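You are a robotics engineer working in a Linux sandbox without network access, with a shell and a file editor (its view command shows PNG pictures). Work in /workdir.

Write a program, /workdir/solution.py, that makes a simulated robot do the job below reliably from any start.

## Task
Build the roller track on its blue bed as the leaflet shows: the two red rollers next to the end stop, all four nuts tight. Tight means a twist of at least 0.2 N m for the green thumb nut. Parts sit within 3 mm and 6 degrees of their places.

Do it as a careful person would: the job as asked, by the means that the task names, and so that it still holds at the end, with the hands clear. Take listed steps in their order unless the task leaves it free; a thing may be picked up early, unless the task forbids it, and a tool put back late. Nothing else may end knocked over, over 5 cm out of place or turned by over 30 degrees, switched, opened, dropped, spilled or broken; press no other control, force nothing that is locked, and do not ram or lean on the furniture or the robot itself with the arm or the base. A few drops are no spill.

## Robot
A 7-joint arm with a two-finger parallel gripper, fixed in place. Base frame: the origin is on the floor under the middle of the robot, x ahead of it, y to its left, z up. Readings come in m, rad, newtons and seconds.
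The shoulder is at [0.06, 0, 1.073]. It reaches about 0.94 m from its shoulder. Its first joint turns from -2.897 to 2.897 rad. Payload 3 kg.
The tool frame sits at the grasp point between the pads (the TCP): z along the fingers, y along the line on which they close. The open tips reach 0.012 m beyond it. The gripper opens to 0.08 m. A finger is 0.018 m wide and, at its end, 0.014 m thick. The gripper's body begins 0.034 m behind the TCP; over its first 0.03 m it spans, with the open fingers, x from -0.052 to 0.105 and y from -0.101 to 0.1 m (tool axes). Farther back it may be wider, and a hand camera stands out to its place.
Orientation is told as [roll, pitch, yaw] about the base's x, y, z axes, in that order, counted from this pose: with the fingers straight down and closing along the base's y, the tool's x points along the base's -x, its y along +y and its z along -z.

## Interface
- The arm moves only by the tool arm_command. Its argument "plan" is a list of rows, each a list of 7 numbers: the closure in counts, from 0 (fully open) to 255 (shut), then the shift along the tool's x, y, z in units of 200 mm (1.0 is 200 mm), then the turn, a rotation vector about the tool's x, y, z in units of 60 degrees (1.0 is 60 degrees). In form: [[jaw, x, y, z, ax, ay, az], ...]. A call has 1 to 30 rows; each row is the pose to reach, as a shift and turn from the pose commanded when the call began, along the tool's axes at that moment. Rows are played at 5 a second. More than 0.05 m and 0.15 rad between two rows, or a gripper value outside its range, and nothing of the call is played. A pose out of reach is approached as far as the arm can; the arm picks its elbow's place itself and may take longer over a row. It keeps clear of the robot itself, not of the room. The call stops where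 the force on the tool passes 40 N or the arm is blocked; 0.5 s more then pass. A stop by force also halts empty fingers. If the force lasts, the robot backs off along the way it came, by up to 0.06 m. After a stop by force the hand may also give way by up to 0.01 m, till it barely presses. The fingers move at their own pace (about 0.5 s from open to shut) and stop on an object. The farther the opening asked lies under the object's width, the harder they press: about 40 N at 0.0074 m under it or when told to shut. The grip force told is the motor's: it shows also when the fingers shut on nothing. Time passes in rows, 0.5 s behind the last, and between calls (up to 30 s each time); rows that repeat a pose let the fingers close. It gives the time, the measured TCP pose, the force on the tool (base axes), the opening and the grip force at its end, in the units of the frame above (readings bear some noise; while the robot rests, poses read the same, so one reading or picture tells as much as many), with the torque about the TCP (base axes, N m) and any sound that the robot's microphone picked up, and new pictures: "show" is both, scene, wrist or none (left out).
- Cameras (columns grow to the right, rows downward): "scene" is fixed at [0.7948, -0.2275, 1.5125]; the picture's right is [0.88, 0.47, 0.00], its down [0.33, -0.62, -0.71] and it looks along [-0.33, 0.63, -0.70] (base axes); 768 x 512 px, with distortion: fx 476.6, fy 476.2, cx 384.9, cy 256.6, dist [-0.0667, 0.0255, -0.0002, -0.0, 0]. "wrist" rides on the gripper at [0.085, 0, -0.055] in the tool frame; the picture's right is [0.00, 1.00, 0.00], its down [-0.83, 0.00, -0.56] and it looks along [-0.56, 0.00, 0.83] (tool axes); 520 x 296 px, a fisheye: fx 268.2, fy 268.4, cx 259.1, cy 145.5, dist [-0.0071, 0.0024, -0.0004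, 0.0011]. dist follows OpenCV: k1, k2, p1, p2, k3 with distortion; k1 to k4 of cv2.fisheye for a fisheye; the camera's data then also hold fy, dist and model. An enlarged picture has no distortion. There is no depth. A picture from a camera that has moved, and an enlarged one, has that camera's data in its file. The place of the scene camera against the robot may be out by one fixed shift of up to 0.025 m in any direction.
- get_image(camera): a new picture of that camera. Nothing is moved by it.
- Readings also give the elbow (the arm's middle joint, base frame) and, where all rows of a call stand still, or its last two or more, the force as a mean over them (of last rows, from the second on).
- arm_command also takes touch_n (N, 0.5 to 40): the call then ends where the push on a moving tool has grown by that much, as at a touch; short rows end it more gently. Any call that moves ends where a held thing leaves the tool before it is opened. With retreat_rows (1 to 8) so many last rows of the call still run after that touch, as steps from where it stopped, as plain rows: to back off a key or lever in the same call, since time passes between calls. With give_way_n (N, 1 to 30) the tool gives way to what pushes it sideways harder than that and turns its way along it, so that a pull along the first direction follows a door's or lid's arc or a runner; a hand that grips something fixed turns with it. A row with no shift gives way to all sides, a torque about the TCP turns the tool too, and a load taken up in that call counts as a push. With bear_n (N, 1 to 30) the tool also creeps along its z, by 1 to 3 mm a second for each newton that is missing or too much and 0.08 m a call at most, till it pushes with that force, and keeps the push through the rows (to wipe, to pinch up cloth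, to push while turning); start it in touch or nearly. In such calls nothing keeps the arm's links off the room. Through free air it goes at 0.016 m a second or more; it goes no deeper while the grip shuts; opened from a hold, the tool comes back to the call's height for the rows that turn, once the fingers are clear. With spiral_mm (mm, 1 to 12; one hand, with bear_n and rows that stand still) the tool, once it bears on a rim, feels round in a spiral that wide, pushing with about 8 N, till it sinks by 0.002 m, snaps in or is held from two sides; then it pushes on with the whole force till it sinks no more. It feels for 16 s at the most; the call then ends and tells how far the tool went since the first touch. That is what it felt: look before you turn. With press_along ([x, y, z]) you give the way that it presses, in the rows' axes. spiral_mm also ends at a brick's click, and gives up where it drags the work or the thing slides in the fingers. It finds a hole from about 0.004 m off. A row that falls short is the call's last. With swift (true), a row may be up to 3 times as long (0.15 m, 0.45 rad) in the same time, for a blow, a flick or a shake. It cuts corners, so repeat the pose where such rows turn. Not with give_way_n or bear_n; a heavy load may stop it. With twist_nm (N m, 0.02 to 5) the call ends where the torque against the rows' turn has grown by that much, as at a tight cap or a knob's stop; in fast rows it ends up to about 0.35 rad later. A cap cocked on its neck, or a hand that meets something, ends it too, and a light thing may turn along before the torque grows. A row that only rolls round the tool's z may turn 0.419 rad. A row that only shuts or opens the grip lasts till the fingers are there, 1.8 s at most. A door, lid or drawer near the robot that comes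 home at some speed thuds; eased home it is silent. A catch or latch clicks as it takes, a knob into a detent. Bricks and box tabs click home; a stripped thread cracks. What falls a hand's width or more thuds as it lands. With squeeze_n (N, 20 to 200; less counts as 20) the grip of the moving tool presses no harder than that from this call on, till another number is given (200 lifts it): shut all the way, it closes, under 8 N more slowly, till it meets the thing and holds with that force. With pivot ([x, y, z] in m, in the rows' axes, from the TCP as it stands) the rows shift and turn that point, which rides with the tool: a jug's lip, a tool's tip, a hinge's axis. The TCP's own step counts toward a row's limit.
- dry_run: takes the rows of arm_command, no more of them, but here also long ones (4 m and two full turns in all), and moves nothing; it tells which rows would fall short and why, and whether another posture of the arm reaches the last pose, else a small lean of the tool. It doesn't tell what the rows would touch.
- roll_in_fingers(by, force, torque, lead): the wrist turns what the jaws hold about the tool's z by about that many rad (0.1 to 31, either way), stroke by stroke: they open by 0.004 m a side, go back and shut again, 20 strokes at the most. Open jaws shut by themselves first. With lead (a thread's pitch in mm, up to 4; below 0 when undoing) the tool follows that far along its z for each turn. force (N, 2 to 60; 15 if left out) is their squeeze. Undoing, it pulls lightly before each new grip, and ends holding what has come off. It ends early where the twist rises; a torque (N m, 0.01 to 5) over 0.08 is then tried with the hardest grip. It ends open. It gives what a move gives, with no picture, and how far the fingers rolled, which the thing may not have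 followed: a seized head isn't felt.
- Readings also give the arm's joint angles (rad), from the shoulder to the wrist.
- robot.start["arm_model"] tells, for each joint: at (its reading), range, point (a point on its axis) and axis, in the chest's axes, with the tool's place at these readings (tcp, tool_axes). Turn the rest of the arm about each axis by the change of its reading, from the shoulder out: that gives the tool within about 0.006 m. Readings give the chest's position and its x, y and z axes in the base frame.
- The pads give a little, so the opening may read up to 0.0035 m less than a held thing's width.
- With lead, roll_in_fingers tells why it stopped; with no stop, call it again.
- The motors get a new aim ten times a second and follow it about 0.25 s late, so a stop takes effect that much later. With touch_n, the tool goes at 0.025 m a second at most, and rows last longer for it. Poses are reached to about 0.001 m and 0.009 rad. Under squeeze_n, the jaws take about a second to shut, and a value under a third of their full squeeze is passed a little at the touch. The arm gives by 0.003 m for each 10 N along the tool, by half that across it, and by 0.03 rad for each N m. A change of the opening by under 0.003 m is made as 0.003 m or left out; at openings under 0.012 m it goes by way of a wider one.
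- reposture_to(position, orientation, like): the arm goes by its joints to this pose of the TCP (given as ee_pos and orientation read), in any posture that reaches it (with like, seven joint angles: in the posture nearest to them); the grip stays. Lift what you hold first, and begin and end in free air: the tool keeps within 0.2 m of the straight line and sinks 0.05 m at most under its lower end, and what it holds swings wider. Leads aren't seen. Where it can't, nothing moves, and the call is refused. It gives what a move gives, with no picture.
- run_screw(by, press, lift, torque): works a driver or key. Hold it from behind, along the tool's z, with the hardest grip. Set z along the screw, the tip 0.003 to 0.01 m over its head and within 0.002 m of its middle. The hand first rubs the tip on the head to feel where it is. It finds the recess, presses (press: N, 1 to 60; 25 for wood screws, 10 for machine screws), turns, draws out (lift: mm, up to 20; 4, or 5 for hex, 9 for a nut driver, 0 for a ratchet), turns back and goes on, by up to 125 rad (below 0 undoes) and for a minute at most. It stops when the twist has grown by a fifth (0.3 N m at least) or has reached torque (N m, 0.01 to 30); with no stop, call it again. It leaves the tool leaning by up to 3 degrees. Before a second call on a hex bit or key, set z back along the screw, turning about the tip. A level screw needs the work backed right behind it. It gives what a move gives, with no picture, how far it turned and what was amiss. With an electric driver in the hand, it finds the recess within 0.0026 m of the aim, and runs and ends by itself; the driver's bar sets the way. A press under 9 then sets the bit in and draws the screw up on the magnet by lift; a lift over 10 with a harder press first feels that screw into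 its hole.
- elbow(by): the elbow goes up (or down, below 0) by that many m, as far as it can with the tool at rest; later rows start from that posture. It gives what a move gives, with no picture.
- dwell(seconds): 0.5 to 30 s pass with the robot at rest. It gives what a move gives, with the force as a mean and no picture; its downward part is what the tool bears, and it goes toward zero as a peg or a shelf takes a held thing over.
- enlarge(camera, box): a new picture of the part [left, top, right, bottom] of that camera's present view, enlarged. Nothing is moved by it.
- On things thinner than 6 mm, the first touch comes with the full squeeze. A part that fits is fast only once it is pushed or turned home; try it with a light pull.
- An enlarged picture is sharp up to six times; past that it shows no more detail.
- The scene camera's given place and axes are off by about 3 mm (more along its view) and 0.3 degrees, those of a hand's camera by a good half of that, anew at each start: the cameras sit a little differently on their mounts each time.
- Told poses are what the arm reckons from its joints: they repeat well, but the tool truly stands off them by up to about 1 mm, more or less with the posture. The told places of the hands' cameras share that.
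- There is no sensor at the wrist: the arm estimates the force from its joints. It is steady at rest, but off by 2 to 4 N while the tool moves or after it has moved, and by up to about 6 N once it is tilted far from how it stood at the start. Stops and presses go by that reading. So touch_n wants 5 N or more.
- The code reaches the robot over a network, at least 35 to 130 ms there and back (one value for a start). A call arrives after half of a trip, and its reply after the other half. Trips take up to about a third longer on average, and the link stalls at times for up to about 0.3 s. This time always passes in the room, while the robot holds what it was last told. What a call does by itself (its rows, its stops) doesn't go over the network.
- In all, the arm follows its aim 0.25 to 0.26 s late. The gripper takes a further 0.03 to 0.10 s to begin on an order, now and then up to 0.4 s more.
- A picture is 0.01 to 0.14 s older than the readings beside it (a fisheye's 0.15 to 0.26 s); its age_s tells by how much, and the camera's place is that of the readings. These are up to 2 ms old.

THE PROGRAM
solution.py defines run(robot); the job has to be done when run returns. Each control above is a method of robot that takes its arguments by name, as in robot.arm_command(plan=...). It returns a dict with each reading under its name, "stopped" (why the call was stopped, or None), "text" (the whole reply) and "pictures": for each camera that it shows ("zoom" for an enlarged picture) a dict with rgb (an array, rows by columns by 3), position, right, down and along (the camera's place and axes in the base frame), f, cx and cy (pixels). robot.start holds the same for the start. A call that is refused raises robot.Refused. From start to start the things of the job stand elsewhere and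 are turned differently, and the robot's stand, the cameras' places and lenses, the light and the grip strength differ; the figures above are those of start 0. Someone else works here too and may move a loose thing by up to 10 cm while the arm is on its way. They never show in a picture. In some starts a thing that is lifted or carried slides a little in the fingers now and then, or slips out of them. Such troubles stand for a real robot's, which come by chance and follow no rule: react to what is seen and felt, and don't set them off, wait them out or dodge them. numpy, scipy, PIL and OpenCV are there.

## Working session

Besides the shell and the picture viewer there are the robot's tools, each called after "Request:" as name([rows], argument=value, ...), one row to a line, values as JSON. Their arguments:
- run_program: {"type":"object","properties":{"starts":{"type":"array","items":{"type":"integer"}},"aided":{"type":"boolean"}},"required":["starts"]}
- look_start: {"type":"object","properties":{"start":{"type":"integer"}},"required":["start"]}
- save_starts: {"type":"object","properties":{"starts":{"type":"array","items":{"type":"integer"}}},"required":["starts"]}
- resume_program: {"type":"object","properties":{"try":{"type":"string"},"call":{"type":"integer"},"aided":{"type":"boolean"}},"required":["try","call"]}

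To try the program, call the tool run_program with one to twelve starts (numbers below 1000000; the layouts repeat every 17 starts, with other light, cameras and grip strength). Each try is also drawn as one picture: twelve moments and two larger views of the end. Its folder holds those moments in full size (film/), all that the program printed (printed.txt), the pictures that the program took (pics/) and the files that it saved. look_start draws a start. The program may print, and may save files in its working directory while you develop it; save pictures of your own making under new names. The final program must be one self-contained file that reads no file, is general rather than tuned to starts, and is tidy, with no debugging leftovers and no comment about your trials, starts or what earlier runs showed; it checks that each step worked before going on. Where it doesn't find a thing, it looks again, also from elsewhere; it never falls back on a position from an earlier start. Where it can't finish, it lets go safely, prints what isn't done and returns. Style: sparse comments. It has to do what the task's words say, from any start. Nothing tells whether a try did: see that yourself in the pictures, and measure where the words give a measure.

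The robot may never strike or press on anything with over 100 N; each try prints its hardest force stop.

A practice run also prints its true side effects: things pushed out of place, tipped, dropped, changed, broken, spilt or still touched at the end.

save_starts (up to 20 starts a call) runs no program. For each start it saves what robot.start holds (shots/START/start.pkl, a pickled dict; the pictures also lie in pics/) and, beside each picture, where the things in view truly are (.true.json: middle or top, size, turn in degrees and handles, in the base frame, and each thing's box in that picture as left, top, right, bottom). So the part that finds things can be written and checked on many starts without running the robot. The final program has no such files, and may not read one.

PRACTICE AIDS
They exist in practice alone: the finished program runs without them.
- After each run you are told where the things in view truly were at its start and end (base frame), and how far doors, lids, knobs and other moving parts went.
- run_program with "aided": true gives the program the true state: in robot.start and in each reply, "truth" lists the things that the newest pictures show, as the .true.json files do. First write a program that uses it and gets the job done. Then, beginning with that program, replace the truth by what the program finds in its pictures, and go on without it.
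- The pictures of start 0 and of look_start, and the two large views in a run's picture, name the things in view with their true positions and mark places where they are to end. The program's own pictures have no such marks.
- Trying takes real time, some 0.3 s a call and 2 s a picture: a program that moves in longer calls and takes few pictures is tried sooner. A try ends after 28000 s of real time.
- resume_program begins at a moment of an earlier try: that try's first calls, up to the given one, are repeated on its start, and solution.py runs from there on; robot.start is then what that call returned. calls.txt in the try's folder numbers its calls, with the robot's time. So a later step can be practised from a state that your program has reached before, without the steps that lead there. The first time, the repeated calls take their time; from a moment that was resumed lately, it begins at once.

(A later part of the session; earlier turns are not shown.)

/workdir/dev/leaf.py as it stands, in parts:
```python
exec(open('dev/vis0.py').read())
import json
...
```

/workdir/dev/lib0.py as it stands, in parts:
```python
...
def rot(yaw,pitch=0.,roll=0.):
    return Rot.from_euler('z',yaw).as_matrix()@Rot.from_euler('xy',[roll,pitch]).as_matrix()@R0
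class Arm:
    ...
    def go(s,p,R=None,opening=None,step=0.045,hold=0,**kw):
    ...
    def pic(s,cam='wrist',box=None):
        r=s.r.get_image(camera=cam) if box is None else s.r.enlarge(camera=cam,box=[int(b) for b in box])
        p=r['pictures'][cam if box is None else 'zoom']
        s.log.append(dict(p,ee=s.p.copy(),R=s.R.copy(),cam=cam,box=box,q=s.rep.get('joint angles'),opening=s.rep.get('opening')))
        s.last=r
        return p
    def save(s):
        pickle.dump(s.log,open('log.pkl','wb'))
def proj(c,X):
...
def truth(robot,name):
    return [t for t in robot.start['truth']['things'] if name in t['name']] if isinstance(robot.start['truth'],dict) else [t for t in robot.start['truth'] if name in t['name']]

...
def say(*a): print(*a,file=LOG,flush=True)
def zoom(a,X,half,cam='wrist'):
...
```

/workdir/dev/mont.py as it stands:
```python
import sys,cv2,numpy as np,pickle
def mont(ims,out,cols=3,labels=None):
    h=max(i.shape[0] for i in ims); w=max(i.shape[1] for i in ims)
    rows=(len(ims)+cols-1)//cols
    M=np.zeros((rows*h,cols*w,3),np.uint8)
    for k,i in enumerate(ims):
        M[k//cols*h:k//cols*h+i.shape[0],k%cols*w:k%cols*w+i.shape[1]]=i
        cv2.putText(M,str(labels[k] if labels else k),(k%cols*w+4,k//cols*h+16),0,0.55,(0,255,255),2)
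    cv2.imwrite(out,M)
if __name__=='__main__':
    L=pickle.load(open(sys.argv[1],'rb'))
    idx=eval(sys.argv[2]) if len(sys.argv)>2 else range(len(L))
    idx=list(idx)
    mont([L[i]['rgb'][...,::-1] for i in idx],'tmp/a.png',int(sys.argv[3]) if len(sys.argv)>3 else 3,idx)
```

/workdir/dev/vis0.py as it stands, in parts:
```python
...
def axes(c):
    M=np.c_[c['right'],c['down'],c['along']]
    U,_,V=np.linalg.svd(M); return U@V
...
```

```bash
cd /workdir; mkdir -p src
cat > src/10_head.py <<'E'
"""Builds the roller track: rollers, keeper bars, spacers, guide rails, nuts, end stop."""
import math
from dataclasses import dataclass, field

import cv2
import numpy as np
from scipy.ndimage import gaussian_filter1d
from scipy.optimize import least_squares
from scipy.spatial.transform import Rotation

MM = 0.001
X, Y, Z = np.eye(3)
DOWN = np.diag([-1.0, 1.0, -1.0])
SHOULDER = np.array([0.06, 0.0, 0.0])
NOMINAL_BENCH = 0.74


def turn(vector):
    return Rotation.from_rotvec(vector).as_matrix()


def rotvec(matrix):
    return Rotation.from_matrix(matrix).as_rotvec()


def heading(angle):
    return np.array([math.cos(angle), math.sin(angle), 0.0])


def angle_of(vector):
    return math.atan2(vector[1], vector[0])


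def azimuth(point):
    return angle_of(point - SHOULDER)


def wrap(angle, period=2 * math.pi):
    return (angle + period / 2) % period - period / 2


def flat(vector):
    return math.hypot(vector[0], vector[1])


def unit(vectors):
    return vectors / np.maximum(np.linalg.norm(vectors, axis=-1, keepdims=True), 1e-12)


def tool_axes(yaw, tilt=(0.0, 0.0)):
    return turn(yaw * Z) @ DOWN @ turn([tilt[0], tilt[1], 0.0])

E
cat > dev/e5.py <<'E'
def run(robot):
    a=Arm(robot)
    a.pic('scene'); a.log[-1]['tag']='scene'
    def T(name,i=0):
        t=truth(robot,name)[i]; y=math.radians(t['yaw']); return np.array(t['centre']),y,np.array([math.cos(y),math.sin(y),0])
    def az(p): return math.atan2(p[1],p[0]-0.06)
    def near(y,p): return az(p)+(y-az(p)+1.0)%math.pi-1.0
    def view(X,yaw,h,dx,half,tag):
        R=rot(yaw); a.go(X+[0,0,h]-dx*R[:,0],R,hold=2)
        if half: zoom(a,X,half)
        else: a.pic()
        a.log[-1]['tag']=tag; a.log[-1]['X']=X
    c,y,u=T('bed'); az0=az(c)
    for r,angs in ((0.40,(45,15,-15,-45)),(0.62,(-55,-30,-5,20,45))):
        for d in angs:
            t=az0+math.radians(d); a.go([0.06+r*math.cos(t),r*math.sin(t),1.03],rot(t),hold=1); a.pic(); a.log[-1]['tag']='survey'
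    for name,i in (('steel',0),('red',1),('steel',3)):
        c,y,u=T(name,i); yy=near(y+math.pi/2,c)
        view(c,yy,0.14,0.0,125,name)
        if i==0: view(c,yy,0.075,0.0,125,name+'low')
        a.go(a.p*[1,1,0]+[0,0,0.92])
    c,y,u=T('bed'); view(c*[1,1,0]+[0,0,0.76],near(y+math.pi/2,c),0.17,0.0,0,'bed')
    for name,i in (('keeper',0),('rail',1)):
        c,y,u=T(name,i); yy=near(y+math.pi/2,c)
        view(c,yy,0.17,0.04,0,name)
        view(c+0.142*u,yy,0.11,0.05,60,name+'end')
    c,y,u=T('stop'); a.go(c+[0,0,0.17],rot(az(c))); view(c+[0,0,0.03],az(c),0.11,0.02,110,'stop')
    for i in (0,1):
        c,y,u=T('spacer',i); c=c+[0,0,0.009]; a.go(c+[0,0,0.14],rot(az(c))); view(c,az(c),0.14,0.0,110,'spacer')
        view(c,az(c),0.075,0.0,60,'spacerlow'); a.go(c+[0,0,0.14])
    for l in a.log: l['rgb']=cv2.imencode('.png',l['rgb'])[1]
    a.log[0]['truth']=robot.start['truth']
    a.save()
E
cat dev/lib0.py dev/e5.py > solution.py
```

```text
(no output)
```

Request:
run_program(starts=[17,35,53,71,89,107,125,144,163], aided=true)

```text
start 17: the program ran to its end; ended at 58 s after 55 calls; force stops 0; side effects: none; picture: runs/008_start17/film.png
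truly, at the start (base frame, m): track bed middle [0.519, 0.534, 0.783], turned -52.0 degrees; steel roller middle [0.166, 0.627, 0.764], turned -131.0 degrees; steel roller middle [0.351, 0.837, 0.764], turned -131.0 degrees; steel roller middle [0.24, 0.711, 0.764], turned -131.0 degrees; steel roller middle [0.277, 0.753, 0.764], turned -131.0 degrees; red brake roller middle [0.203, 0.669, 0.764], turned -131.0 degrees; red brake roller middle [0.314, 0.795, 0.764], turned -131.0 degrees; keeper bar middle [0.342, 0.365, 0.753], turned -50.0 degrees; yellow guide rail middle [0.396, 0.409, 0.756], turned -50.0 degrees; keeper bar middle [0.369, 0.387, 0.753], turned -50.0 degrees; yellow guide rail middle [0.424, 0.432, 0.756], turned -50.0 degrees; short spacer middle [0.571, 0.161, 0.749], turned 46.0 degrees; short spacer middle [0.783, 0.141, 0.749], turned 177.0 degrees; short spacer middle [0.526, 0.165, 0.749], turned 42.0 degrees; short spacer middle [0.797, 0.445, 0.749], turned -49.0 degrees; end stop middle [0.636, 0.228, 0.77], turned 33.0 degrees
truly, at the end (base frame, m): track bed middle [0.519, 0.534, 0.783], turned -52.0 degrees; steel roller middle [0.166, 0.627, 0.764], turned -131.0 degrees; steel roller middle [0.351, 0.837, 0.764], turned -131.0 degrees; steel roller middle [0.24, 0.711, 0.764], turned -131.0 degrees; red brake roller middle [0.203, 0.669, 0.764], turned -131.0 degrees; keeper bar middle [0.342, 0.365, 0.753], turned -50.0 degrees; yellow guide rail middle [0.396, 0.409, 0.756], turned -50.0 degrees; keeper bar middle [0.369, 0.387, 0.753], turned -50.0 degrees; yellow guide rail middle [0.424, 0.432, 0.756], turned -50.0 degrees; short spacer middle [0.571, 0.161, 0.749], turned 46.0 degrees; short spacer middle [0.783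, 0.141, 0.749], turned 177.0 degrees; short spacer middle [0.526, 0.165, 0.749], turned 42.0 degrees; short spacer middle [0.797, 0.445, 0.749], turned -49.0 degrees; end stop middle [0.636, 0.228, 0.77], turned 33.0 degrees; green thumb nut middle [0.545, 0.219, 0.747], turned 112.0 degrees; green thumb nut middle [0.625, 0.335, 0.747], turned 148.0 degrees

start 35: the program ran to its end; ended at 59 s after 55 calls; force stops 0; side effects: none; picture: runs/008_start35/film.png
truly, at the start (base frame, m): track bed middle [0.481, 0.545, 0.783], turned -42.0 degrees; steel roller middle [0.117, 0.6, 0.764], turned -134.0 degrees; steel roller middle [0.311, 0.802, 0.764], turned -134.0 degrees; steel roller middle [0.195, 0.681, 0.764], turned -134.0 degrees; steel roller middle [0.234, 0.721, 0.764], turned -134.0 degrees; red brake roller middle [0.156, 0.64, 0.764], turned -134.0 degrees; red brake roller middle [0.273, 0.761, 0.764], turned -134.0 degrees; keeper bar middle [0.319, 0.399, 0.753], turned -44.0 degrees; yellow guide rail middle [0.367, 0.45, 0.756], turned -44.0 degrees; keeper bar middle [0.343, 0.424, 0.753], turned -44.0 degrees; yellow guide rail middle [0.392, 0.476, 0.756], turned -44.0 degrees; short spacer middle [0.675, 0.191, 0.749], turned 76.0 degrees; short spacer middle [0.76, 0.371, 0.749], turned 67.0 degrees; short spacer middle [0.628, 0.291, 0.749], turned 110.0 degrees; short spacer middle [0.779, 0.114, 0.749], turned -143.0 degrees; end stop middle [0.544, 0.181, 0.77], turned -6.0 degrees
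truly, at the end (base frame, m): track bed middle [0.481, 0.545, 0.783], turned -42.0 degrees; keeper bar middle [0.319, 0.399, 0.753], turned -44.0 degrees; yellow guide rail middle [0.367, 0.45, 0.756], turned -44.0 degrees; keeper bar middle [0.343, 0.424, 0.753], turned -44.0 degrees; yellow guide rail middle [0.392, 0.476, 0.756], turned -44.0 degrees; short spacer middle [0.675, 0.191, 0.749], turned 76.0 degrees; short spacer middle [0.76, 0.371, 0.749], turned 67.0 degrees; short spacer middle [0.628, 0.291, 0.749], turned 110.0 degrees; short spacer middle [0.779, 0.114, 0.749], turned -143.0 degrees; end stop middle [0.544, 0.181, 0.77], turned -6.0 degrees; green thumb nut middle [0.628, 0.388, 0.747], turned -95.0 degrees; green thumb nut middle [0.596, 0.336, 0.747], turned -9.0 degrees; green thumb nut middle [0.679, 0.307, 0.747], turned 156.0 degrees; green thumb nut middle [0.666, 0.424, 0.747], turned -17.0 degrees; remote middle [0.905, 0.106, 0.748], turned -40.0 degrees; lamp driver middle [0.799, 0.0, 0.752], turned 41.0 degrees

start 53: the program ran to its end; ended at 59 s after 55 calls; force stops 0; side effects: none; picture: runs/008_start53/film.png
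truly, at the start (base frame, m): track bed middle [0.589, 0.363, 0.783], turned -43.0 degrees; steel roller middle [0.282, 0.496, 0.764], turned -137.0 degrees; steel roller middle [0.486, 0.688, 0.764], turned -137.0 degrees; steel roller middle [0.364, 0.573, 0.764], turned -137.0 degrees; steel roller middle [0.404, 0.611, 0.764], turned -137.0 degrees; red brake roller middle [0.323, 0.534, 0.764], turned -137.0 degrees; red brake roller middle [0.445, 0.65, 0.764], turned -137.0 degrees; keeper bar middle [0.416, 0.218, 0.753], turned -49.0 degrees; yellow guide rail middle [0.469, 0.263, 0.756], turned -49.0 degrees; keeper bar middle [0.442, 0.24, 0.753], turned -49.0 degrees; yellow guide rail middle [0.496, 0.287, 0.756], turned -49.0 degrees; short spacer middle [0.902, -0.06, 0.749], turned 100.0 degrees; short spacer middle [0.749, -0.128, 0.749], turned -70.0 degrees; short spacer middle [0.648, -0.022, 0.749], turned -135.0 degrees; short spacer middle [0.837, 0.2, 0.749], turned 114.0 degrees; end stop middle [0.779, -0.051, 0.77], turned -67.0 degrees
truly, at the end (base frame, m): track bed middle [0.589, 0.363, 0.783], turned -43.0 degrees; steel roller middle [0.282, 0.496, 0.764], turned -137.0 degrees; steel roller middle [0.486, 0.688, 0.764], turned -137.0 degrees; steel roller middle [0.364, 0.573, 0.764], turned -137.0 degrees; steel roller middle [0.404, 0.611, 0.764], turned -137.0 degrees; red brake roller middle [0.323, 0.534, 0.764], turned -137.0 degrees; red brake roller middle [0.445, 0.65, 0.764], turned -137.0 degrees; keeper bar middle [0.416, 0.218, 0.753], turned -49.0 degrees; yellow guide rail middle [0.469, 0.263, 0.756], turned -49.0 degrees; keeper bar middle [0.442, 0.24, 0.753], turned -49.0 degrees; yellow guide rail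 middle [0.496, 0.287, 0.756], turned -49.0 degrees; short spacer middle [0.902, -0.06, 0.749], turned 100.0 degrees; short spacer middle [0.749, -0.128, 0.749], turned -70.0 degrees; short spacer middle [0.648, -0.022, 0.749], turned -135.0 degrees; short spacer middle [0.837, 0.2, 0.749], turned 114.0 degrees; end stop middle [0.779, -0.051, 0.77], turned -67.0 degrees

start 71: the program ran to its end; ended at 60 s after 55 calls; force stops 0; side effects: none; picture: runs/008_start71/film.png
truly, at the start (base frame, m): track bed middle [0.435, 0.502, 0.783], turned -44.0 degrees; steel roller middle [0.099, 0.65, 0.764], turned -134.0 degrees; steel roller middle [0.294, 0.851, 0.764], turned -134.0 degrees; steel roller middle [0.177, 0.731, 0.764], turned -134.0 degrees; steel roller middle [0.216, 0.771, 0.764], turned -134.0 degrees; red brake roller middle [0.138, 0.69, 0.764], turned -134.0 degrees; red brake roller middle [0.255, 0.811, 0.764], turned -134.0 degrees; keeper bar middle [0.266, 0.34, 0.753], turned -46.0 degrees; yellow guide rail middle [0.316, 0.389, 0.756], turned -46.0 degrees; keeper bar middle [0.291, 0.364, 0.753], turned -46.0 degrees; yellow guide rail middle [0.217, 0.61, 0.746], turned 41.0 degrees; short spacer middle [0.443, 0.152, 0.749], turned -6.0 degrees; short spacer middle [0.564, 0.549, 0.749], turned 66.0 degrees; short spacer middle [0.56, 0.329, 0.749], turned -154.0 degrees; short spacer middle [0.48, 0.126, 0.749], turned 20.0 degrees; end stop middle [0.612, 0.175, 0.77], turned -144.0 degrees
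truly, at the end (base frame, m): track bed middle [0.435, 0.502, 0.783], turned -44.0 degrees; steel roller middle [0.099, 0.65, 0.764], turned -134.0 degrees; steel roller middle [0.294, 0.851, 0.764], turned -134.0 degrees; steel roller middle [0.177, 0.731, 0.764], turned -134.0 degrees; steel roller middle [0.216, 0.771, 0.764], turned -134.0 degrees; red brake roller middle [0.138, 0.69, 0.764], turned -134.0 degrees; red brake roller middle [0.255, 0.811, 0.764], turned -134.0 degrees; keeper bar middle [0.266, 0.34, 0.753], turned -46.0 degrees; yellow guide rail middle [0.316, 0.389, 0.756], turned -46.0 degrees; keeper bar middle [0.291, 0.364, 0.753], turned -46.0 degrees; yellow guide rail middle [0.217, 0.61, 0.746], turned 41.0 degrees; short spacer middle [0.443, 0.152, 0.749], turned -6.0 degrees; short spacer middle [0.564, 0.549, 0.749], turned 66.0 degrees; short spacer middle [0.56, 0.329, 0.749], turned -154.0 degrees; short spacer middle [0.48, 0.126, 0.749], turned 20.0 degrees; end stop middle [0.612, 0.175, 0.77], turned -144.0 degrees

start 89: the program ran to its end; ended at 55 s after 55 calls; force stops 0; side effects: none; picture: runs/008_start89/film.png
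truly, at the start (base frame, m): track bed middle [0.791, 0.085, 0.783], turned -102.0 degrees; steel roller middle [0.55, 0.384, 0.764], turned -179.0 degrees; steel roller middle [0.83, 0.387, 0.764], turned -179.0 degrees; steel roller middle [0.662, 0.385, 0.764], turned -179.0 degrees; steel roller middle [0.718, 0.386, 0.764], turned -179.0 degrees; red brake roller middle [0.606, 0.385, 0.764], turned -179.0 degrees; red brake roller middle [0.774, 0.387, 0.764], turned -179.0 degrees; keeper bar middle [0.539, 0.063, 0.753], turned -87.0 degrees; yellow guide rail middle [0.609, 0.066, 0.756], turned -87.0 degrees; keeper bar middle [0.574, 0.064, 0.753], turned -87.0 degrees; yellow guide rail middle [0.645, 0.068, 0.756], turned -87.0 degrees; short spacer middle [0.819, -0.411, 0.749], turned 152.0 degrees; short spacer middle [0.623, -0.328, 0.749], turned 99.0 degrees; short spacer middle [0.553, -0.26, 0.749], turned 179.0 degrees; short spacer middle [0.638, -0.253, 0.749], turned -18.0 degrees; end stop middle [0.797, -0.333, 0.77], turned 6.0 degrees
truly, at the end (base frame, m): track bed middle [0.791, 0.085, 0.783], turned -102.0 degrees; steel roller middle [0.55, 0.384, 0.764], turned -179.0 degrees; steel roller middle [0.83, 0.387, 0.764], turned -179.0 degrees; steel roller middle [0.662, 0.385, 0.764], turned -179.0 degrees; steel roller middle [0.718, 0.386, 0.764], turned -179.0 degrees; red brake roller middle [0.606, 0.385, 0.764], turned -179.0 degrees; red brake roller middle [0.774, 0.387, 0.764], turned -179.0 degrees; keeper bar middle [0.539, 0.063, 0.753], turned -87.0 degrees; yellow guide rail middle [0.609, 0.066, 0.756], turned -87.0 degrees; keeper bar middle [0.574, 0.064, 0.753], turned -87.0 degrees; yellow guide rail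 middle [0.645, 0.068, 0.756], turned -87.0 degrees; short spacer middle [0.819, -0.411, 0.749], turned 152.0 degrees; short spacer middle [0.623, -0.328, 0.749], turned 99.0 degrees; short spacer middle [0.553, -0.26, 0.749], turned 179.0 degrees; short spacer middle [0.638, -0.253, 0.749], turned -18.0 degrees; end stop middle [0.797, -0.333, 0.77], turned 6.0 degrees

start 107: the program ran to its end; ended at 63 s after 55 calls; force stops 0; side effects: none; picture: runs/008_start107/film.png
truly, at the start (base frame, m): track bed middle [0.538, 0.473, 0.783], turned -45.0 degrees; steel roller middle [0.175, 0.608, 0.764], turned -141.0 degrees; steel roller middle [0.394, 0.783, 0.764], turned -141.0 degrees; steel roller middle [0.263, 0.678, 0.764], turned -141.0 degrees; steel roller middle [0.306, 0.713, 0.764], turned -141.0 degrees; red brake roller middle [0.219, 0.643, 0.764], turned -141.0 degrees; red brake roller middle [0.35, 0.748, 0.764], turned -141.0 degrees; keeper bar middle [0.37, 0.335, 0.753], turned -42.0 degrees; yellow guide rail middle [0.417, 0.387, 0.756], turned -42.0 degrees; keeper bar middle [0.393, 0.361, 0.753], turned -42.0 degrees; yellow guide rail middle [0.332, 0.569, 0.746], turned 48.0 degrees; short spacer middle [0.683, 0.042, 0.749], turned 19.0 degrees; short spacer middle [0.561, 0.275, 0.749], turned 127.0 degrees; short spacer middle [0.507, 0.219, 0.749], turned 54.0 degrees; short spacer middle [0.538, 0.143, 0.749], turned 142.0 degrees; end stop middle [0.832, 0.178, 0.77], turned 94.0 degrees
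truly, at the end (base frame, m): track bed middle [0.538, 0.473, 0.783], turned -45.0 degrees; steel roller middle [0.175, 0.608, 0.764], turned -141.0 degrees; steel roller middle [0.394, 0.783, 0.764], turned -141.0 degrees; steel roller middle [0.263, 0.678, 0.764], turned -141.0 degrees; steel roller middle [0.306, 0.713, 0.764], turned -141.0 degrees; red brake roller middle [0.219, 0.643, 0.764], turned -141.0 degrees; red brake roller middle [0.35, 0.748, 0.764], turned -141.0 degrees; keeper bar middle [0.37, 0.335, 0.753], turned -42.0 degrees; yellow guide rail middle [0.417, 0.387, 0.756], turned -42.0 degrees; keeper bar middle [0.393, 0.361, 0.753], turned -42.0 degrees; yellow guide rail middle [0.332, 0.569, 0.746], turned 48.0 degrees; short spacer middle [0.683, 0.042, 0.749], turned 19.0 degrees; short spacer middle [0.561, 0.275, 0.749], turned 127.0 degrees; short spacer middle [0.507, 0.219, 0.749], turned 54.0 degrees; short spacer middle [0.538, 0.143, 0.749], turned 142.0 degrees; end stop middle [0.832, 0.178, 0.77], turned 94.0 degrees

start 125: the program ran to its end; ended at 60 s after 55 calls; force stops 0; side effects: none; picture: runs/008_start125/film.png
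truly, at the start (base frame, m): track bed middle [0.554, 0.535, 0.783], turned -41.0 degrees; steel roller middle [0.194, 0.586, 0.764], turned -125.0 degrees; steel roller middle [0.356, 0.814, 0.764], turned -125.0 degrees; steel roller middle [0.259, 0.677, 0.764], turned -125.0 degrees; steel roller middle [0.291, 0.723, 0.764], turned -125.0 degrees; red brake roller middle [0.226, 0.632, 0.764], turned -125.0 degrees; red brake roller middle [0.324, 0.768, 0.764], turned -125.0 degrees; keeper bar middle [0.385, 0.379, 0.753], turned -42.0 degrees; yellow guide rail middle [0.432, 0.431, 0.756], turned -42.0 degrees; keeper bar middle [0.409, 0.405, 0.753], turned -42.0 degrees; yellow guide rail middle [0.457, 0.458, 0.756], turned -42.0 degrees; short spacer middle [0.733, 0.368, 0.749], turned 126.0 degrees; short spacer middle [0.543, 0.276, 0.749], turned 171.0 degrees; short spacer middle [0.832, 0.217, 0.749], turned 83.0 degrees; short spacer middle [0.548, 0.199, 0.749], turned -174.0 degrees; end stop middle [0.669, 0.181, 0.77], turned -157.0 degrees
truly, at the end (base frame, m): track bed middle [0.554, 0.535, 0.783], turned -41.0 degrees; steel roller middle [0.194, 0.586, 0.764], turned -125.0 degrees; steel roller middle [0.356, 0.814, 0.764], turned -125.0 degrees; steel roller middle [0.291, 0.723, 0.764], turned -125.0 degrees; red brake roller middle [0.324, 0.768, 0.764], turned -125.0 degrees; keeper bar middle [0.385, 0.379, 0.753], turned -42.0 degrees; yellow guide rail middle [0.432, 0.431, 0.756], turned -42.0 degrees; keeper bar middle [0.409, 0.405, 0.753], turned -42.0 degrees; yellow guide rail middle [0.457, 0.458, 0.756], turned -42.0 degrees; short spacer middle [0.733, 0.368, 0.749], turned 126.0 degrees; short spacer middle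 [0.543, 0.276, 0.749], turned 171.0 degrees; short spacer middle [0.832, 0.217, 0.749], turned 83.0 degrees; short spacer middle [0.548, 0.199, 0.749], turned -174.0 degrees; end stop middle [0.669, 0.181, 0.77], turned -157.0 degrees; green thumb nut middle [0.655, 0.313, 0.747], turned 112.0 degrees; green thumb nut middle [0.61, 0.262, 0.747], turned 116.0 degrees

start 144: the program ran to its end; ended at 59 s after 55 calls; force stops 0; side effects: none; picture: runs/008_start144/film.png
truly, at the start (base frame, m): track bed middle [0.533, 0.407, 0.783], turned -46.0 degrees; steel roller middle [0.196, 0.495, 0.764], turned -126.0 degrees; steel roller middle [0.361, 0.721, 0.764], turned -126.0 degrees; steel roller middle [0.262, 0.585, 0.764], turned -126.0 degrees; steel roller middle [0.295, 0.63, 0.764], turned -126.0 degrees; red brake roller middle [0.229, 0.54, 0.764], turned -126.0 degrees; red brake roller middle [0.328, 0.675, 0.764], turned -126.0 degrees; keeper bar middle [0.392, 0.243, 0.753], turned -43.0 degrees; yellow guide rail middle [0.441, 0.294, 0.756], turned -43.0 degrees; keeper bar middle [0.417, 0.269, 0.753], turned -43.0 degrees; yellow guide rail middle [0.465, 0.321, 0.756], turned -43.0 degrees; short spacer middle [0.819, -0.027, 0.749], turned 70.0 degrees; short spacer middle [0.434, 0.151, 0.749], turned -139.0 degrees; short spacer middle [0.705, 0.393, 0.749], turned -51.0 degrees; short spacer middle [0.536, 0.085, 0.749], turned 51.0 degrees; end stop middle [0.632, 0.064, 0.77], turned -52.0 degrees
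truly, at the end (base frame, m): track bed middle [0.533, 0.407, 0.783], turned -46.0 degrees; steel roller middle [0.196, 0.495, 0.764], turned -126.0 degrees; steel roller middle [0.361, 0.721, 0.764], turned -126.0 degrees; steel roller middle [0.262, 0.585, 0.764], turned -126.0 degrees; steel roller middle [0.295, 0.63, 0.764], turned -126.0 degrees; red brake roller middle [0.229, 0.54, 0.764], turned -126.0 degrees; red brake roller middle [0.328, 0.675, 0.764], turned -126.0 degrees; keeper bar middle [0.392, 0.243, 0.753], turned -43.0 degrees; yellow guide rail middle [0.441, 0.294, 0.756], turned -43.0 degrees; keeper bar middle [0.417, 0.269, 0.753], turned -43.0 degrees; yellow guide rail middle [0.465, 0.321, 0.756], turned -43.0 degrees; short spacer middle [0.819, -0.027, 0.749], turned 70.0 degrees; short spacer middle [0.434, 0.151, 0.749], turned -139.0 degrees; short spacer middle [0.705, 0.393, 0.749], turned -51.0 degrees; short spacer middle [0.536, 0.085, 0.749], turned 51.0 degrees; end stop middle [0.632, 0.064, 0.77], turned -52.0 degrees

start 163: the program ran to its end; ended at 58 s after 55 calls; force stops 0; side effects: none; picture: runs/008_start163/film.png
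truly, at the start (base frame, m): track bed middle [0.438, 0.438, 0.783], turned -45.0 degrees; steel roller middle [0.121, 0.538, 0.764], turned -132.0 degrees; steel roller middle [0.308, 0.747, 0.764], turned -132.0 degrees; steel roller middle [0.196, 0.621, 0.764], turned -132.0 degrees; steel roller middle [0.233, 0.663, 0.764], turned -132.0 degrees; red brake roller middle [0.158, 0.58, 0.764], turned -132.0 degrees; red brake roller middle [0.27, 0.705, 0.764], turned -132.0 degrees; keeper bar middle [0.238, 0.301, 0.753], turned -47.0 degrees; yellow guide rail middle [0.288, 0.349, 0.756], turned -47.0 degrees; keeper bar middle [0.263, 0.325, 0.753], turned -47.0 degrees; yellow guide rail middle [0.366, 0.353, 0.747], turned -46.0 degrees; short spacer middle [0.683, 0.056, 0.749], turned -107.0 degrees; short spacer middle [0.546, 0.127, 0.749], turned -65.0 degrees; short spacer middle [0.549, 0.009, 0.749], turned 173.0 degrees; short spacer middle [0.829, 0.184, 0.749], turned 144.0 degrees; end stop middle [0.703, 0.003, 0.77], turned -54.0 degrees
truly, at the end (base frame, m): track bed middle [0.438, 0.438, 0.783], turned -45.0 degrees; steel roller middle [0.121, 0.538, 0.764], turned -132.0 degrees; keeper bar middle [0.238, 0.301, 0.753], turned -47.0 degrees; yellow guide rail middle [0.288, 0.349, 0.756], turned -47.0 degrees; keeper bar middle [0.263, 0.325, 0.753], turned -47.0 degrees; yellow guide rail middle [0.366, 0.353, 0.747], turned -46.0 degrees; short spacer middle [0.683, 0.056, 0.749], turned -107.0 degrees; short spacer middle [0.546, 0.127, 0.749], turned -65.0 degrees; short spacer middle [0.549, 0.009, 0.749], turned 173.0 degrees; short spacer middle [0.829, 0.184, 0.749], turned 144.0 degrees; end stop middle [0.703,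 0.003, 0.77], turned -54.0 degrees; green thumb nut middle [0.62, 0.182, 0.747], turned -155.0 degrees; green thumb nut middle [0.666, 0.12, 0.747], turned 112.0 degrees; green thumb nut middle [0.669, 0.367, 0.747], turned 173.0 degrees; green thumb nut middle [0.536, 0.177, 0.747], turned 133.0 degrees; lamp driver middle [0.764, -0.106, 0.752], turned 41.0 degrees
```

```bash
cd /workdir; ls runs; df -h . | tail -1
```

```text
002_start3
003_start3
004_start3
005_start3
006_start7
007_start7
008_start107
008_start125
008_start144
008_start163
008_start17
008_start35
008_start53
008_start71
008_start89
/dev/vda        252G  1.7G   80G   3% /
```

```bash
cd /workdir; for s in 53 89; do tail -9 runs/008_start$s/log.txt | cut -c1-100; done; python3 - <<'E'
import pickle,numpy as np
for i in (0,2,4,6,10):
    s=pickle.load(open(f'shots/{i}/start.pkl','rb')); m=s['arm_model']; P=np.array(m['point'])
    print(i,P[0],np.round([np.linalg.norm(P[3]-P[0]),np.linalg.norm(P[4]-P[3]),np.linalg.norm((P[6]-P[5])[:2]),P[5][2]-m['tcp'][2]],4),m['range'][5],m['range'][6])
E
```

```text
go [ 0.7989 -0.0524  0.91  ] err mm [ 0.4  1.1 -0.3] mrad [-0.3 -4.  -4.2] F [-0.4, 0.5, -1.8] T [-0
go [ 0.902 -0.06   0.898] err mm [-37.8   3.1   5.2] mrad [-2.1 -1.9  5.1] F [0.1, -1.2, 1.0] T [0.0
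go [ 0.902 -0.06   0.898] err mm [-37.8   2.9   4.9] mrad [-2.   0.1  5.1] F [-0.6, -1.5, -0.2] T [0
go [ 0.902 -0.06   0.833] err mm [-37.6   3.6  66. ] mrad [-2.   0.1  5.1] F [1.2, -1.4, -2.5] T [0.
go [ 0.902 -0.06   0.898] err mm [-37.5   3.4   1.2] mrad [0. 0. 0.] F [1.0, -1.6, -2.1] T [0.11, 0.
go [ 0.749 -0.128  0.898] err mm [ 0.3  0.7 -1. ] mrad [ 9.2  0.3 -3.3] F [-1.1, -0.5, 1.6] T [0.04,
go [ 0.749 -0.128  0.898] err mm [-0.1 -0.8  0.1] mrad [ 1.2 -4.3 -3.3] F [0.9, -0.8, -0.6] T [0.16,
go [ 0.749 -0.128  0.833] err mm [-0.6 -0.1  0.3] mrad [-2.6  2.5  5.7] F [0.2, -0.6, 0.3] T [0.05, 
go [ 0.749 -0.128  0.898] err mm [ 0.   0.6 -0.7] mrad [0.4 2.  0. ] F [0.6, -1.0, -2.9] T [-0.01, 0
go [ 0.8152 -0.3412  0.91  ] err mm [-20.5  15.4  26.3] mrad [-1.8  0.8 16.4] F [0.0, 0.4, -0.6] T [
go [ 0.819 -0.411  0.898] err mm [-24.6  84.2  37.3] mrad [-2.7 -0.9 88.3] F [0.3, 0.5, 0.2] T [-0.0
go [ 0.819 -0.411  0.898] err mm [-24.8  82.3  36.5] mrad [-0.4 -0.9 79.3] F [-0.3, 1.2, 0.0] T [-0.
go [ 0.819 -0.411  0.833] err mm [-25.6  80.5  98.3] mrad [-0.4 -0.9 79.3] F [0.0, 1.0, 1.6] T [-0.1
go [ 0.819 -0.411  0.898] err mm [-24.9  79.9  32.2] mrad [-3.4 -2.8 -0. ] F [-0.7, 1.0, 1.2] T [-0.
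go [ 0.623 -0.328  0.898] err mm [-0.4  0.1  0.7] mrad [ 0.9 -0.5  0.5] F [0.4, 0.7, 0.6] T [0.0, -0
go [ 0.623 -0.328  0.898] err mm [-0.2 -0.1  0.3] mrad [1.9 1.2 0.5] F [0.3, 0.6, 0.5] T [-0.02, -0.
go [ 0.623 -0.328  0.833] err mm [ 0.4 -0.4 -0.2] mrad [1.9 1.2 0.5] F [0.3, 1.5, 0.8] T [-0.19, 0.0
go [ 0.623 -0.328  0.898] err mm [-0.5  0.7 -0.4] mrad [-2.  -3.5  0. ] F [-0.1, 0.1, -1.3] T [0.05,
0 [0.06 0.   0.  ] [0.3266 0.3928 0.088  0.207 ] [-0.57596, 3.12414] [-3.64774, 2.07694]
2 [0.06 0.   0.  ] [0.3266 0.3928 0.0879 0.207 ] [-0.57596, 3.12414] [-3.64774, 2.07694]
4 [0.06 0.   0.  ] [0.3266 0.3928 0.088  0.207 ] [-0.57596, 3.12414] [-3.64774, 2.07694]
6 [0.06 0.   0.  ] [0.3266 0.3928 0.088  0.2071] [-0.57596, 3.12414] [-3.64774, 2.07694]
10 [0.06 0.   0.  ] [0.3266 0.3928 0.088  0.207 ] [-0.57596, 3.12414] [-3.64774, 2.07694]
```

```bash
cd /workdir
cat > dev/e6.py <<'E'
def run(robot):
    a=Arm(robot)
    cam=robot.start['pictures']['scene']
    P=np.array([0.55,0.12,1.0]); d=P-cam['position']; d/=np.linalg.norm(d)
    z=np.array([0,0,-1.])+d*d[2]; z/=np.linalg.norm(z); s=np.cross(z,d)
    a.go(P,rot(0.2))
    for x in (-d*1.0,s):
        R=np.c_[x,np.cross(z,x),z]
        try:
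            a.go(P,R,opening=0.03,hold=3); a.go(P,R,hold=1)
            zoom(a,P-0.06*z,110,'scene'); zoom(a,P-0.02*z,50,'scene')
        except Exception as e: say(e)
    a.go(P,rot(0.2))
    b=truth(robot,'bed')[0]; c=np.array(b['centre']); yaw=math.radians(b['yaw'])
    u=np.array([math.cos(yaw),math.sin(yaw),0]); v=np.array([-u[1],u[0],0])
    def B(x,y,z): return np.array([c[0],c[1],0.74+z])+(x-0.0162)*u+y*v
    R=rot(yaw+math.pi)
    a.go(B(0,-0.068,0.12),R,opening=0.03,hold=2)
    a.go(B(0.0,-0.068,0.03),R,touch_n=8)
    a.go(a.p,R,opening=0,hold=4)
    a.go(a.p+[0,0,0.0],R,hold=3)
    p0=a.p.copy()
    for k in range(1,5):
        r=a.go(p0-v*0.0075*k,rot(yaw+math.pi+0.08*k),step=0.003,hold=2,show='wrist'); say([t for t in r['truth'] if 'bed' in t['name']])
    r=a.go(a.p+[0,0,0.004],a.R,hold=3,show='wrist'); say([t for t in r['truth'] if 'bed' in t['name']])
    a.go(a.p-[0,0,0.004],a.R,hold=1)
    a.go(a.p,a.R,opening=0.03,hold=3)
    r=a.go(a.p+[0,0,0.1],a.R,show='wrist'); say([t for t in r['truth'] if 'bed' in t['name']])
    a.save()
E
cat dev/lib0.py dev/e6.py > solution.py
```

```text
(no output)
```

Request:
run_program(starts=[4], aided=true)

```text
start 4: the program ran to its end; ended at 33 s after 22 calls; force stops 0; side effects: none; picture: runs/009_start4/film.png
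truly, at the start (base frame, m): track bed middle [0.791, 0.085, 0.783], turned -102.0 degrees; steel roller middle [0.55, 0.384, 0.764], turned -179.0 degrees; steel roller middle [0.83, 0.387, 0.764], turned -179.0 degrees; steel roller middle [0.662, 0.385, 0.764], turned -179.0 degrees; steel roller middle [0.718, 0.386, 0.764], turned -179.0 degrees; red brake roller middle [0.606, 0.385, 0.764], turned -179.0 degrees; red brake roller middle [0.774, 0.387, 0.764], turned -179.0 degrees; keeper bar middle [0.539, 0.063, 0.753], turned -87.0 degrees; yellow guide rail middle [0.609, 0.066, 0.756], turned -87.0 degrees; keeper bar middle [0.574, 0.064, 0.753], turned -87.0 degrees; yellow guide rail middle [0.645, 0.068, 0.756], turned -87.0 degrees; short spacer middle [0.819, -0.411, 0.749], turned 152.0 degrees; short spacer middle [0.623, -0.328, 0.749], turned 99.0 degrees; short spacer middle [0.553, -0.26, 0.749], turned 179.0 degrees; short spacer middle [0.638, -0.253, 0.749], turned -18.0 degrees; end stop middle [0.797, -0.333, 0.77], turned 6.0 degrees
truly, at the end (base frame, m): track bed middle [0.761, 0.099, 0.783], turned -95.0 degrees; steel roller middle [0.55, 0.384, 0.764], turned -179.0 degrees; steel roller middle [0.83, 0.387, 0.764], turned -179.0 degrees; steel roller middle [0.662, 0.385, 0.764], turned -179.0 degrees; steel roller middle [0.718, 0.386, 0.764], turned -179.0 degrees; red brake roller middle [0.606, 0.385, 0.764], turned -179.0 degrees; red brake roller middle [0.774, 0.387, 0.764], turned -179.0 degrees; keeper bar middle [0.539, 0.063, 0.753], turned -87.0 degrees; yellow guide rail middle [0.609, 0.066, 0.756], turned -87.0 degrees; keeper bar middle [0.574, 0.064, 0.753], turned -87.0 degrees; yellow guide rail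 middle [0.645, 0.068, 0.756], turned -87.0 degrees; short spacer middle [0.623, -0.328, 0.749], turned 99.0 degrees; short spacer middle [0.553, -0.26, 0.749], turned 179.0 degrees; short spacer middle [0.638, -0.253, 0.749], turned -18.0 degrees; end stop middle [0.797, -0.333, 0.77], turned 6.0 degrees; green thumb nut middle [0.744, -0.198, 0.747], turned 64.0 degrees
```

```bash
cd /workdir; cut -c1-170 runs/009_start4/log.txt; cat > dev/hand.py <<'E'
exec(open('dev/vis0.py').read())
import sys; sys.path.insert(0,'dev')
from mont import mont
L=pickle.load(open('runs/009_start4/log.pkl','rb'))
ims=[]
for c,ax,w,z0,z1,sc in ((L[0],1,125,-170,25,3),(L[2],0,125,-170,25,3),(L[1],1,62,-55,20,6)):
    xs=np.arange(-w,w,1/sc); zs=np.arange(z0,z1,1/sc); A,Zz=np.meshgrid(xs,zs)
    X=c['ee']+(A[...,None]*c['R'][:,ax]+Zz[...,None]*c['R'][:,2])/1e3
    P=proj(c,X.reshape(-1,3)).reshape(*A.shape,2)
    im=cv2.remap(c['rgb'],P[...,0].astype('f'),P[...,1].astype('f'),cv2.INTER_LINEAR); im=((im/255)**.6*255).astype(np.uint8)[...,::-1].copy()
    g=20 if sc==3 else 10
    for x in range(-(w//g)*g,w,g):
        for z in range(-((-z0)//g)*g,z1,g): cv2.drawMarker(im,(int((x+w)*sc),int((z-z0)*sc)),(0,0,255),0,6)
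        cv2.putText(im,str(x),(int((x+w)*sc)-12,im.shape[0]-4),0,0.35,(0,255,255),1)
    for z in range(-((-z0)//g)*g,z1,g): cv2.putText(im,str(z),(2,int((z-z0)*sc)+4),0,0.35,(0,255,255),1)
    ims.append(im)
mont(ims,'tmp/a.png',2)
E
python3 dev/hand.py
```

```text
go [0.55 0.12 1.  ] err mm [-0.2 -0.1 -0.5] mrad [ 1.6  2.4 -1. ] F [0.7, 0.3, 0.5] T [-0.17, 0.06, 0.02] op 0.08 0.1 None t 1.4
go [0.55 0.12 1.  ] err mm [ 1.  -0.4  0.3] mrad [-1.4 -0.7  1.2] F [0.8, 1.3, -0.1] T [-0.23, -0.31, 0.11] op 0.0304 0.0 None t 4.5
go [0.55 0.12 1.  ] err mm [-0.5  0.   0.3] mrad [-1.4 -0.7  1.2] F [0.8, 0.9, -0.6] T [0.01, -0.15, 0.18] op 0.0304 0.0 None t 5.4
go [0.55 0.12 1.  ] err mm [-0.5  0.2  0.4] mrad [-0.9 -3.9 -3.6] F [1.7, 1.3, -0.8] T [-0.06, -0.04, 0.14] op 0.0304 0.0 None t 9.1
go [0.55 0.12 1.  ] err mm [ 0.2 -0.5 -0.6] mrad [7.1 0.3 5.4] F [1.1, 1.5, -0.9] T [-0.06, 0.1, 0.06] op 0.0304 0.1 None t 10.1
go [0.55 0.12 1.  ] err mm [0.2 1.1 1. ] mrad [-1.2 -4.3 -6. ] F [0.3, -0.4, 0.9] T [-0.01, 0.0, -0.11] op 0.0304 0.0 None t 11.7
go [0.7279 0.115  0.86  ] err mm [-0.8 -0.7 -1.8] mrad [-3.3  3.8  0.6] F [0.5, -1.2, 0.2] T [0.12, -0.17, 0.19] op 0.0304 0.0 None t 14.5
go [0.7279 0.115  0.77  ] err mm [-1.   0.2 -0.1] mrad [-3.3  3.8  0.6] F [0.6, 0.5, -0.3] T [-0.27, -0.01, -0.03] op 0.0304 0.1 None t 18.6
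go [0.7269 0.1152 0.7699] err mm [0.2 0.  0.1] mrad [-0.4 -2.  10.6] F [-1.2, -1.5, 0.9] T [-0.04, 0.26, 0.54] op 0.0141 42.4 None t 20.1
go [0.7271 0.1152 0.77  ] err mm [0. 0. 0.] mrad [-0.4 -2.  10.6] F [0.8, -0.4, 0.2] T [0.15, 0.18, 0.78] op 0.0141 41.7 None t 21.4
go [0.7198 0.1168 0.77  ] err mm [ 3.7 -2.2 -0.1] mrad [  2.7  -2.4 -48.4] F [11.4, -2.3, -1.0] T [-0.13, 0.05, -0.67] op 0.0141 42.3 None t 23.0
[{'name': 'track bed', 'centre': [0.787, 0.086, 0.783], 'size': [0.343, 0.15, 0.087], 'yaw': -101.0, 'tilt': 0, 'foot_top_z': [0.74, 0.827]}]
go [0.7124 0.1183 0.77  ] err mm [ 0.2 -3.   0. ] mrad [ 2.  -0.1 -8.4] F [11.9, -7.1, -0.6] T [0.13, -0.13, -0.99] op 0.0156 42.1 None t 24.7
[{'name': 'track bed', 'centre': [0.777, 0.09, 0.783], 'size': [0.343, 0.15, 0.087], 'yaw': -98.0, 'tilt': 0, 'foot_top_z': [0.74, 0.827]}]
go [0.7051 0.1199 0.77  ] err mm [-0.1 -1.8  0.1] mrad [ 0.   0.  -1.4] F [10.5, -10.4, -0.1] T [-0.11, 0.04, -0.84] op 0.0167 42.2 None t 26.3
[{'name': 'track bed', 'centre': [0.77, 0.093, 0.783], 'size': [0.343, 0.15, 0.087], 'yaw': -97.0, 'tilt': 0, 'foot_top_z': [0.74, 0.827]}]
go [0.6978 0.1214 0.77  ] err mm [-0.3 -0.   0. ] mrad [ 0.   0.  -4.4] F [10.5, -10.0, -0.1] T [0.05, -0.07, -0.84] op 0.0179 42.5 None t 27.9
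[{'name': 'track bed', 'centre': [0.763, 0.098, 0.783], 'size': [0.343, 0.15, 0.087], 'yaw': -96.0, 'tilt': 0, 'foot_top_z': [0.74, 0.827]}]
go [0.6975 0.1214 0.774 ] err mm [-2.   0.8 -4.1] mrad [2.  0.2 4. ] F [7.8, -8.6, -6.0] T [0.16, -0.08, -0.9] op 0.0179 42.1 None t 29.2
[{'name': 'track bed', 'centre': [0.761, 0.099, 0.783], 'size': [0.343, 0.15, 0.087], 'yaw': -95.0, 'tilt': 0, 'foot_top_z': [0.74, 0.827]}]
go [0.6955 0.1222 0.7659] err mm [0. 0. 4.] mrad [0. 0. 0.] F [4.7, -8.5, 0.0] T [0.0, 0.04, -0.97] op 0.0179 41.8 None t 30.1
go [0.6955 0.1222 0.7699] err mm [0.1 0.1 0.2] mrad [ 0.1 -1.  -0. ] F [0.7, 0.1, 0.4] T [-0.15, 0.06, 0.06] op 0.0304 0.1 None t 32.1
go [0.6956 0.1223 0.8701] err mm [-1.3  4.9 -0.1] mrad [-5.   7.4 33. ] F [0.5, -0.6, -1.1] T [-0.03, 0.0, 0.13] op 0.0304 0.0 None t 33.3
[{'name': 'track bed', 'centre': [0.761, 0.099, 0.783], 'size': [0.343, 0.15, 0.087], 'yaw': -95.0, 'tilt': 0, 'foot_top_z': [0.74, 0.827]}]
```

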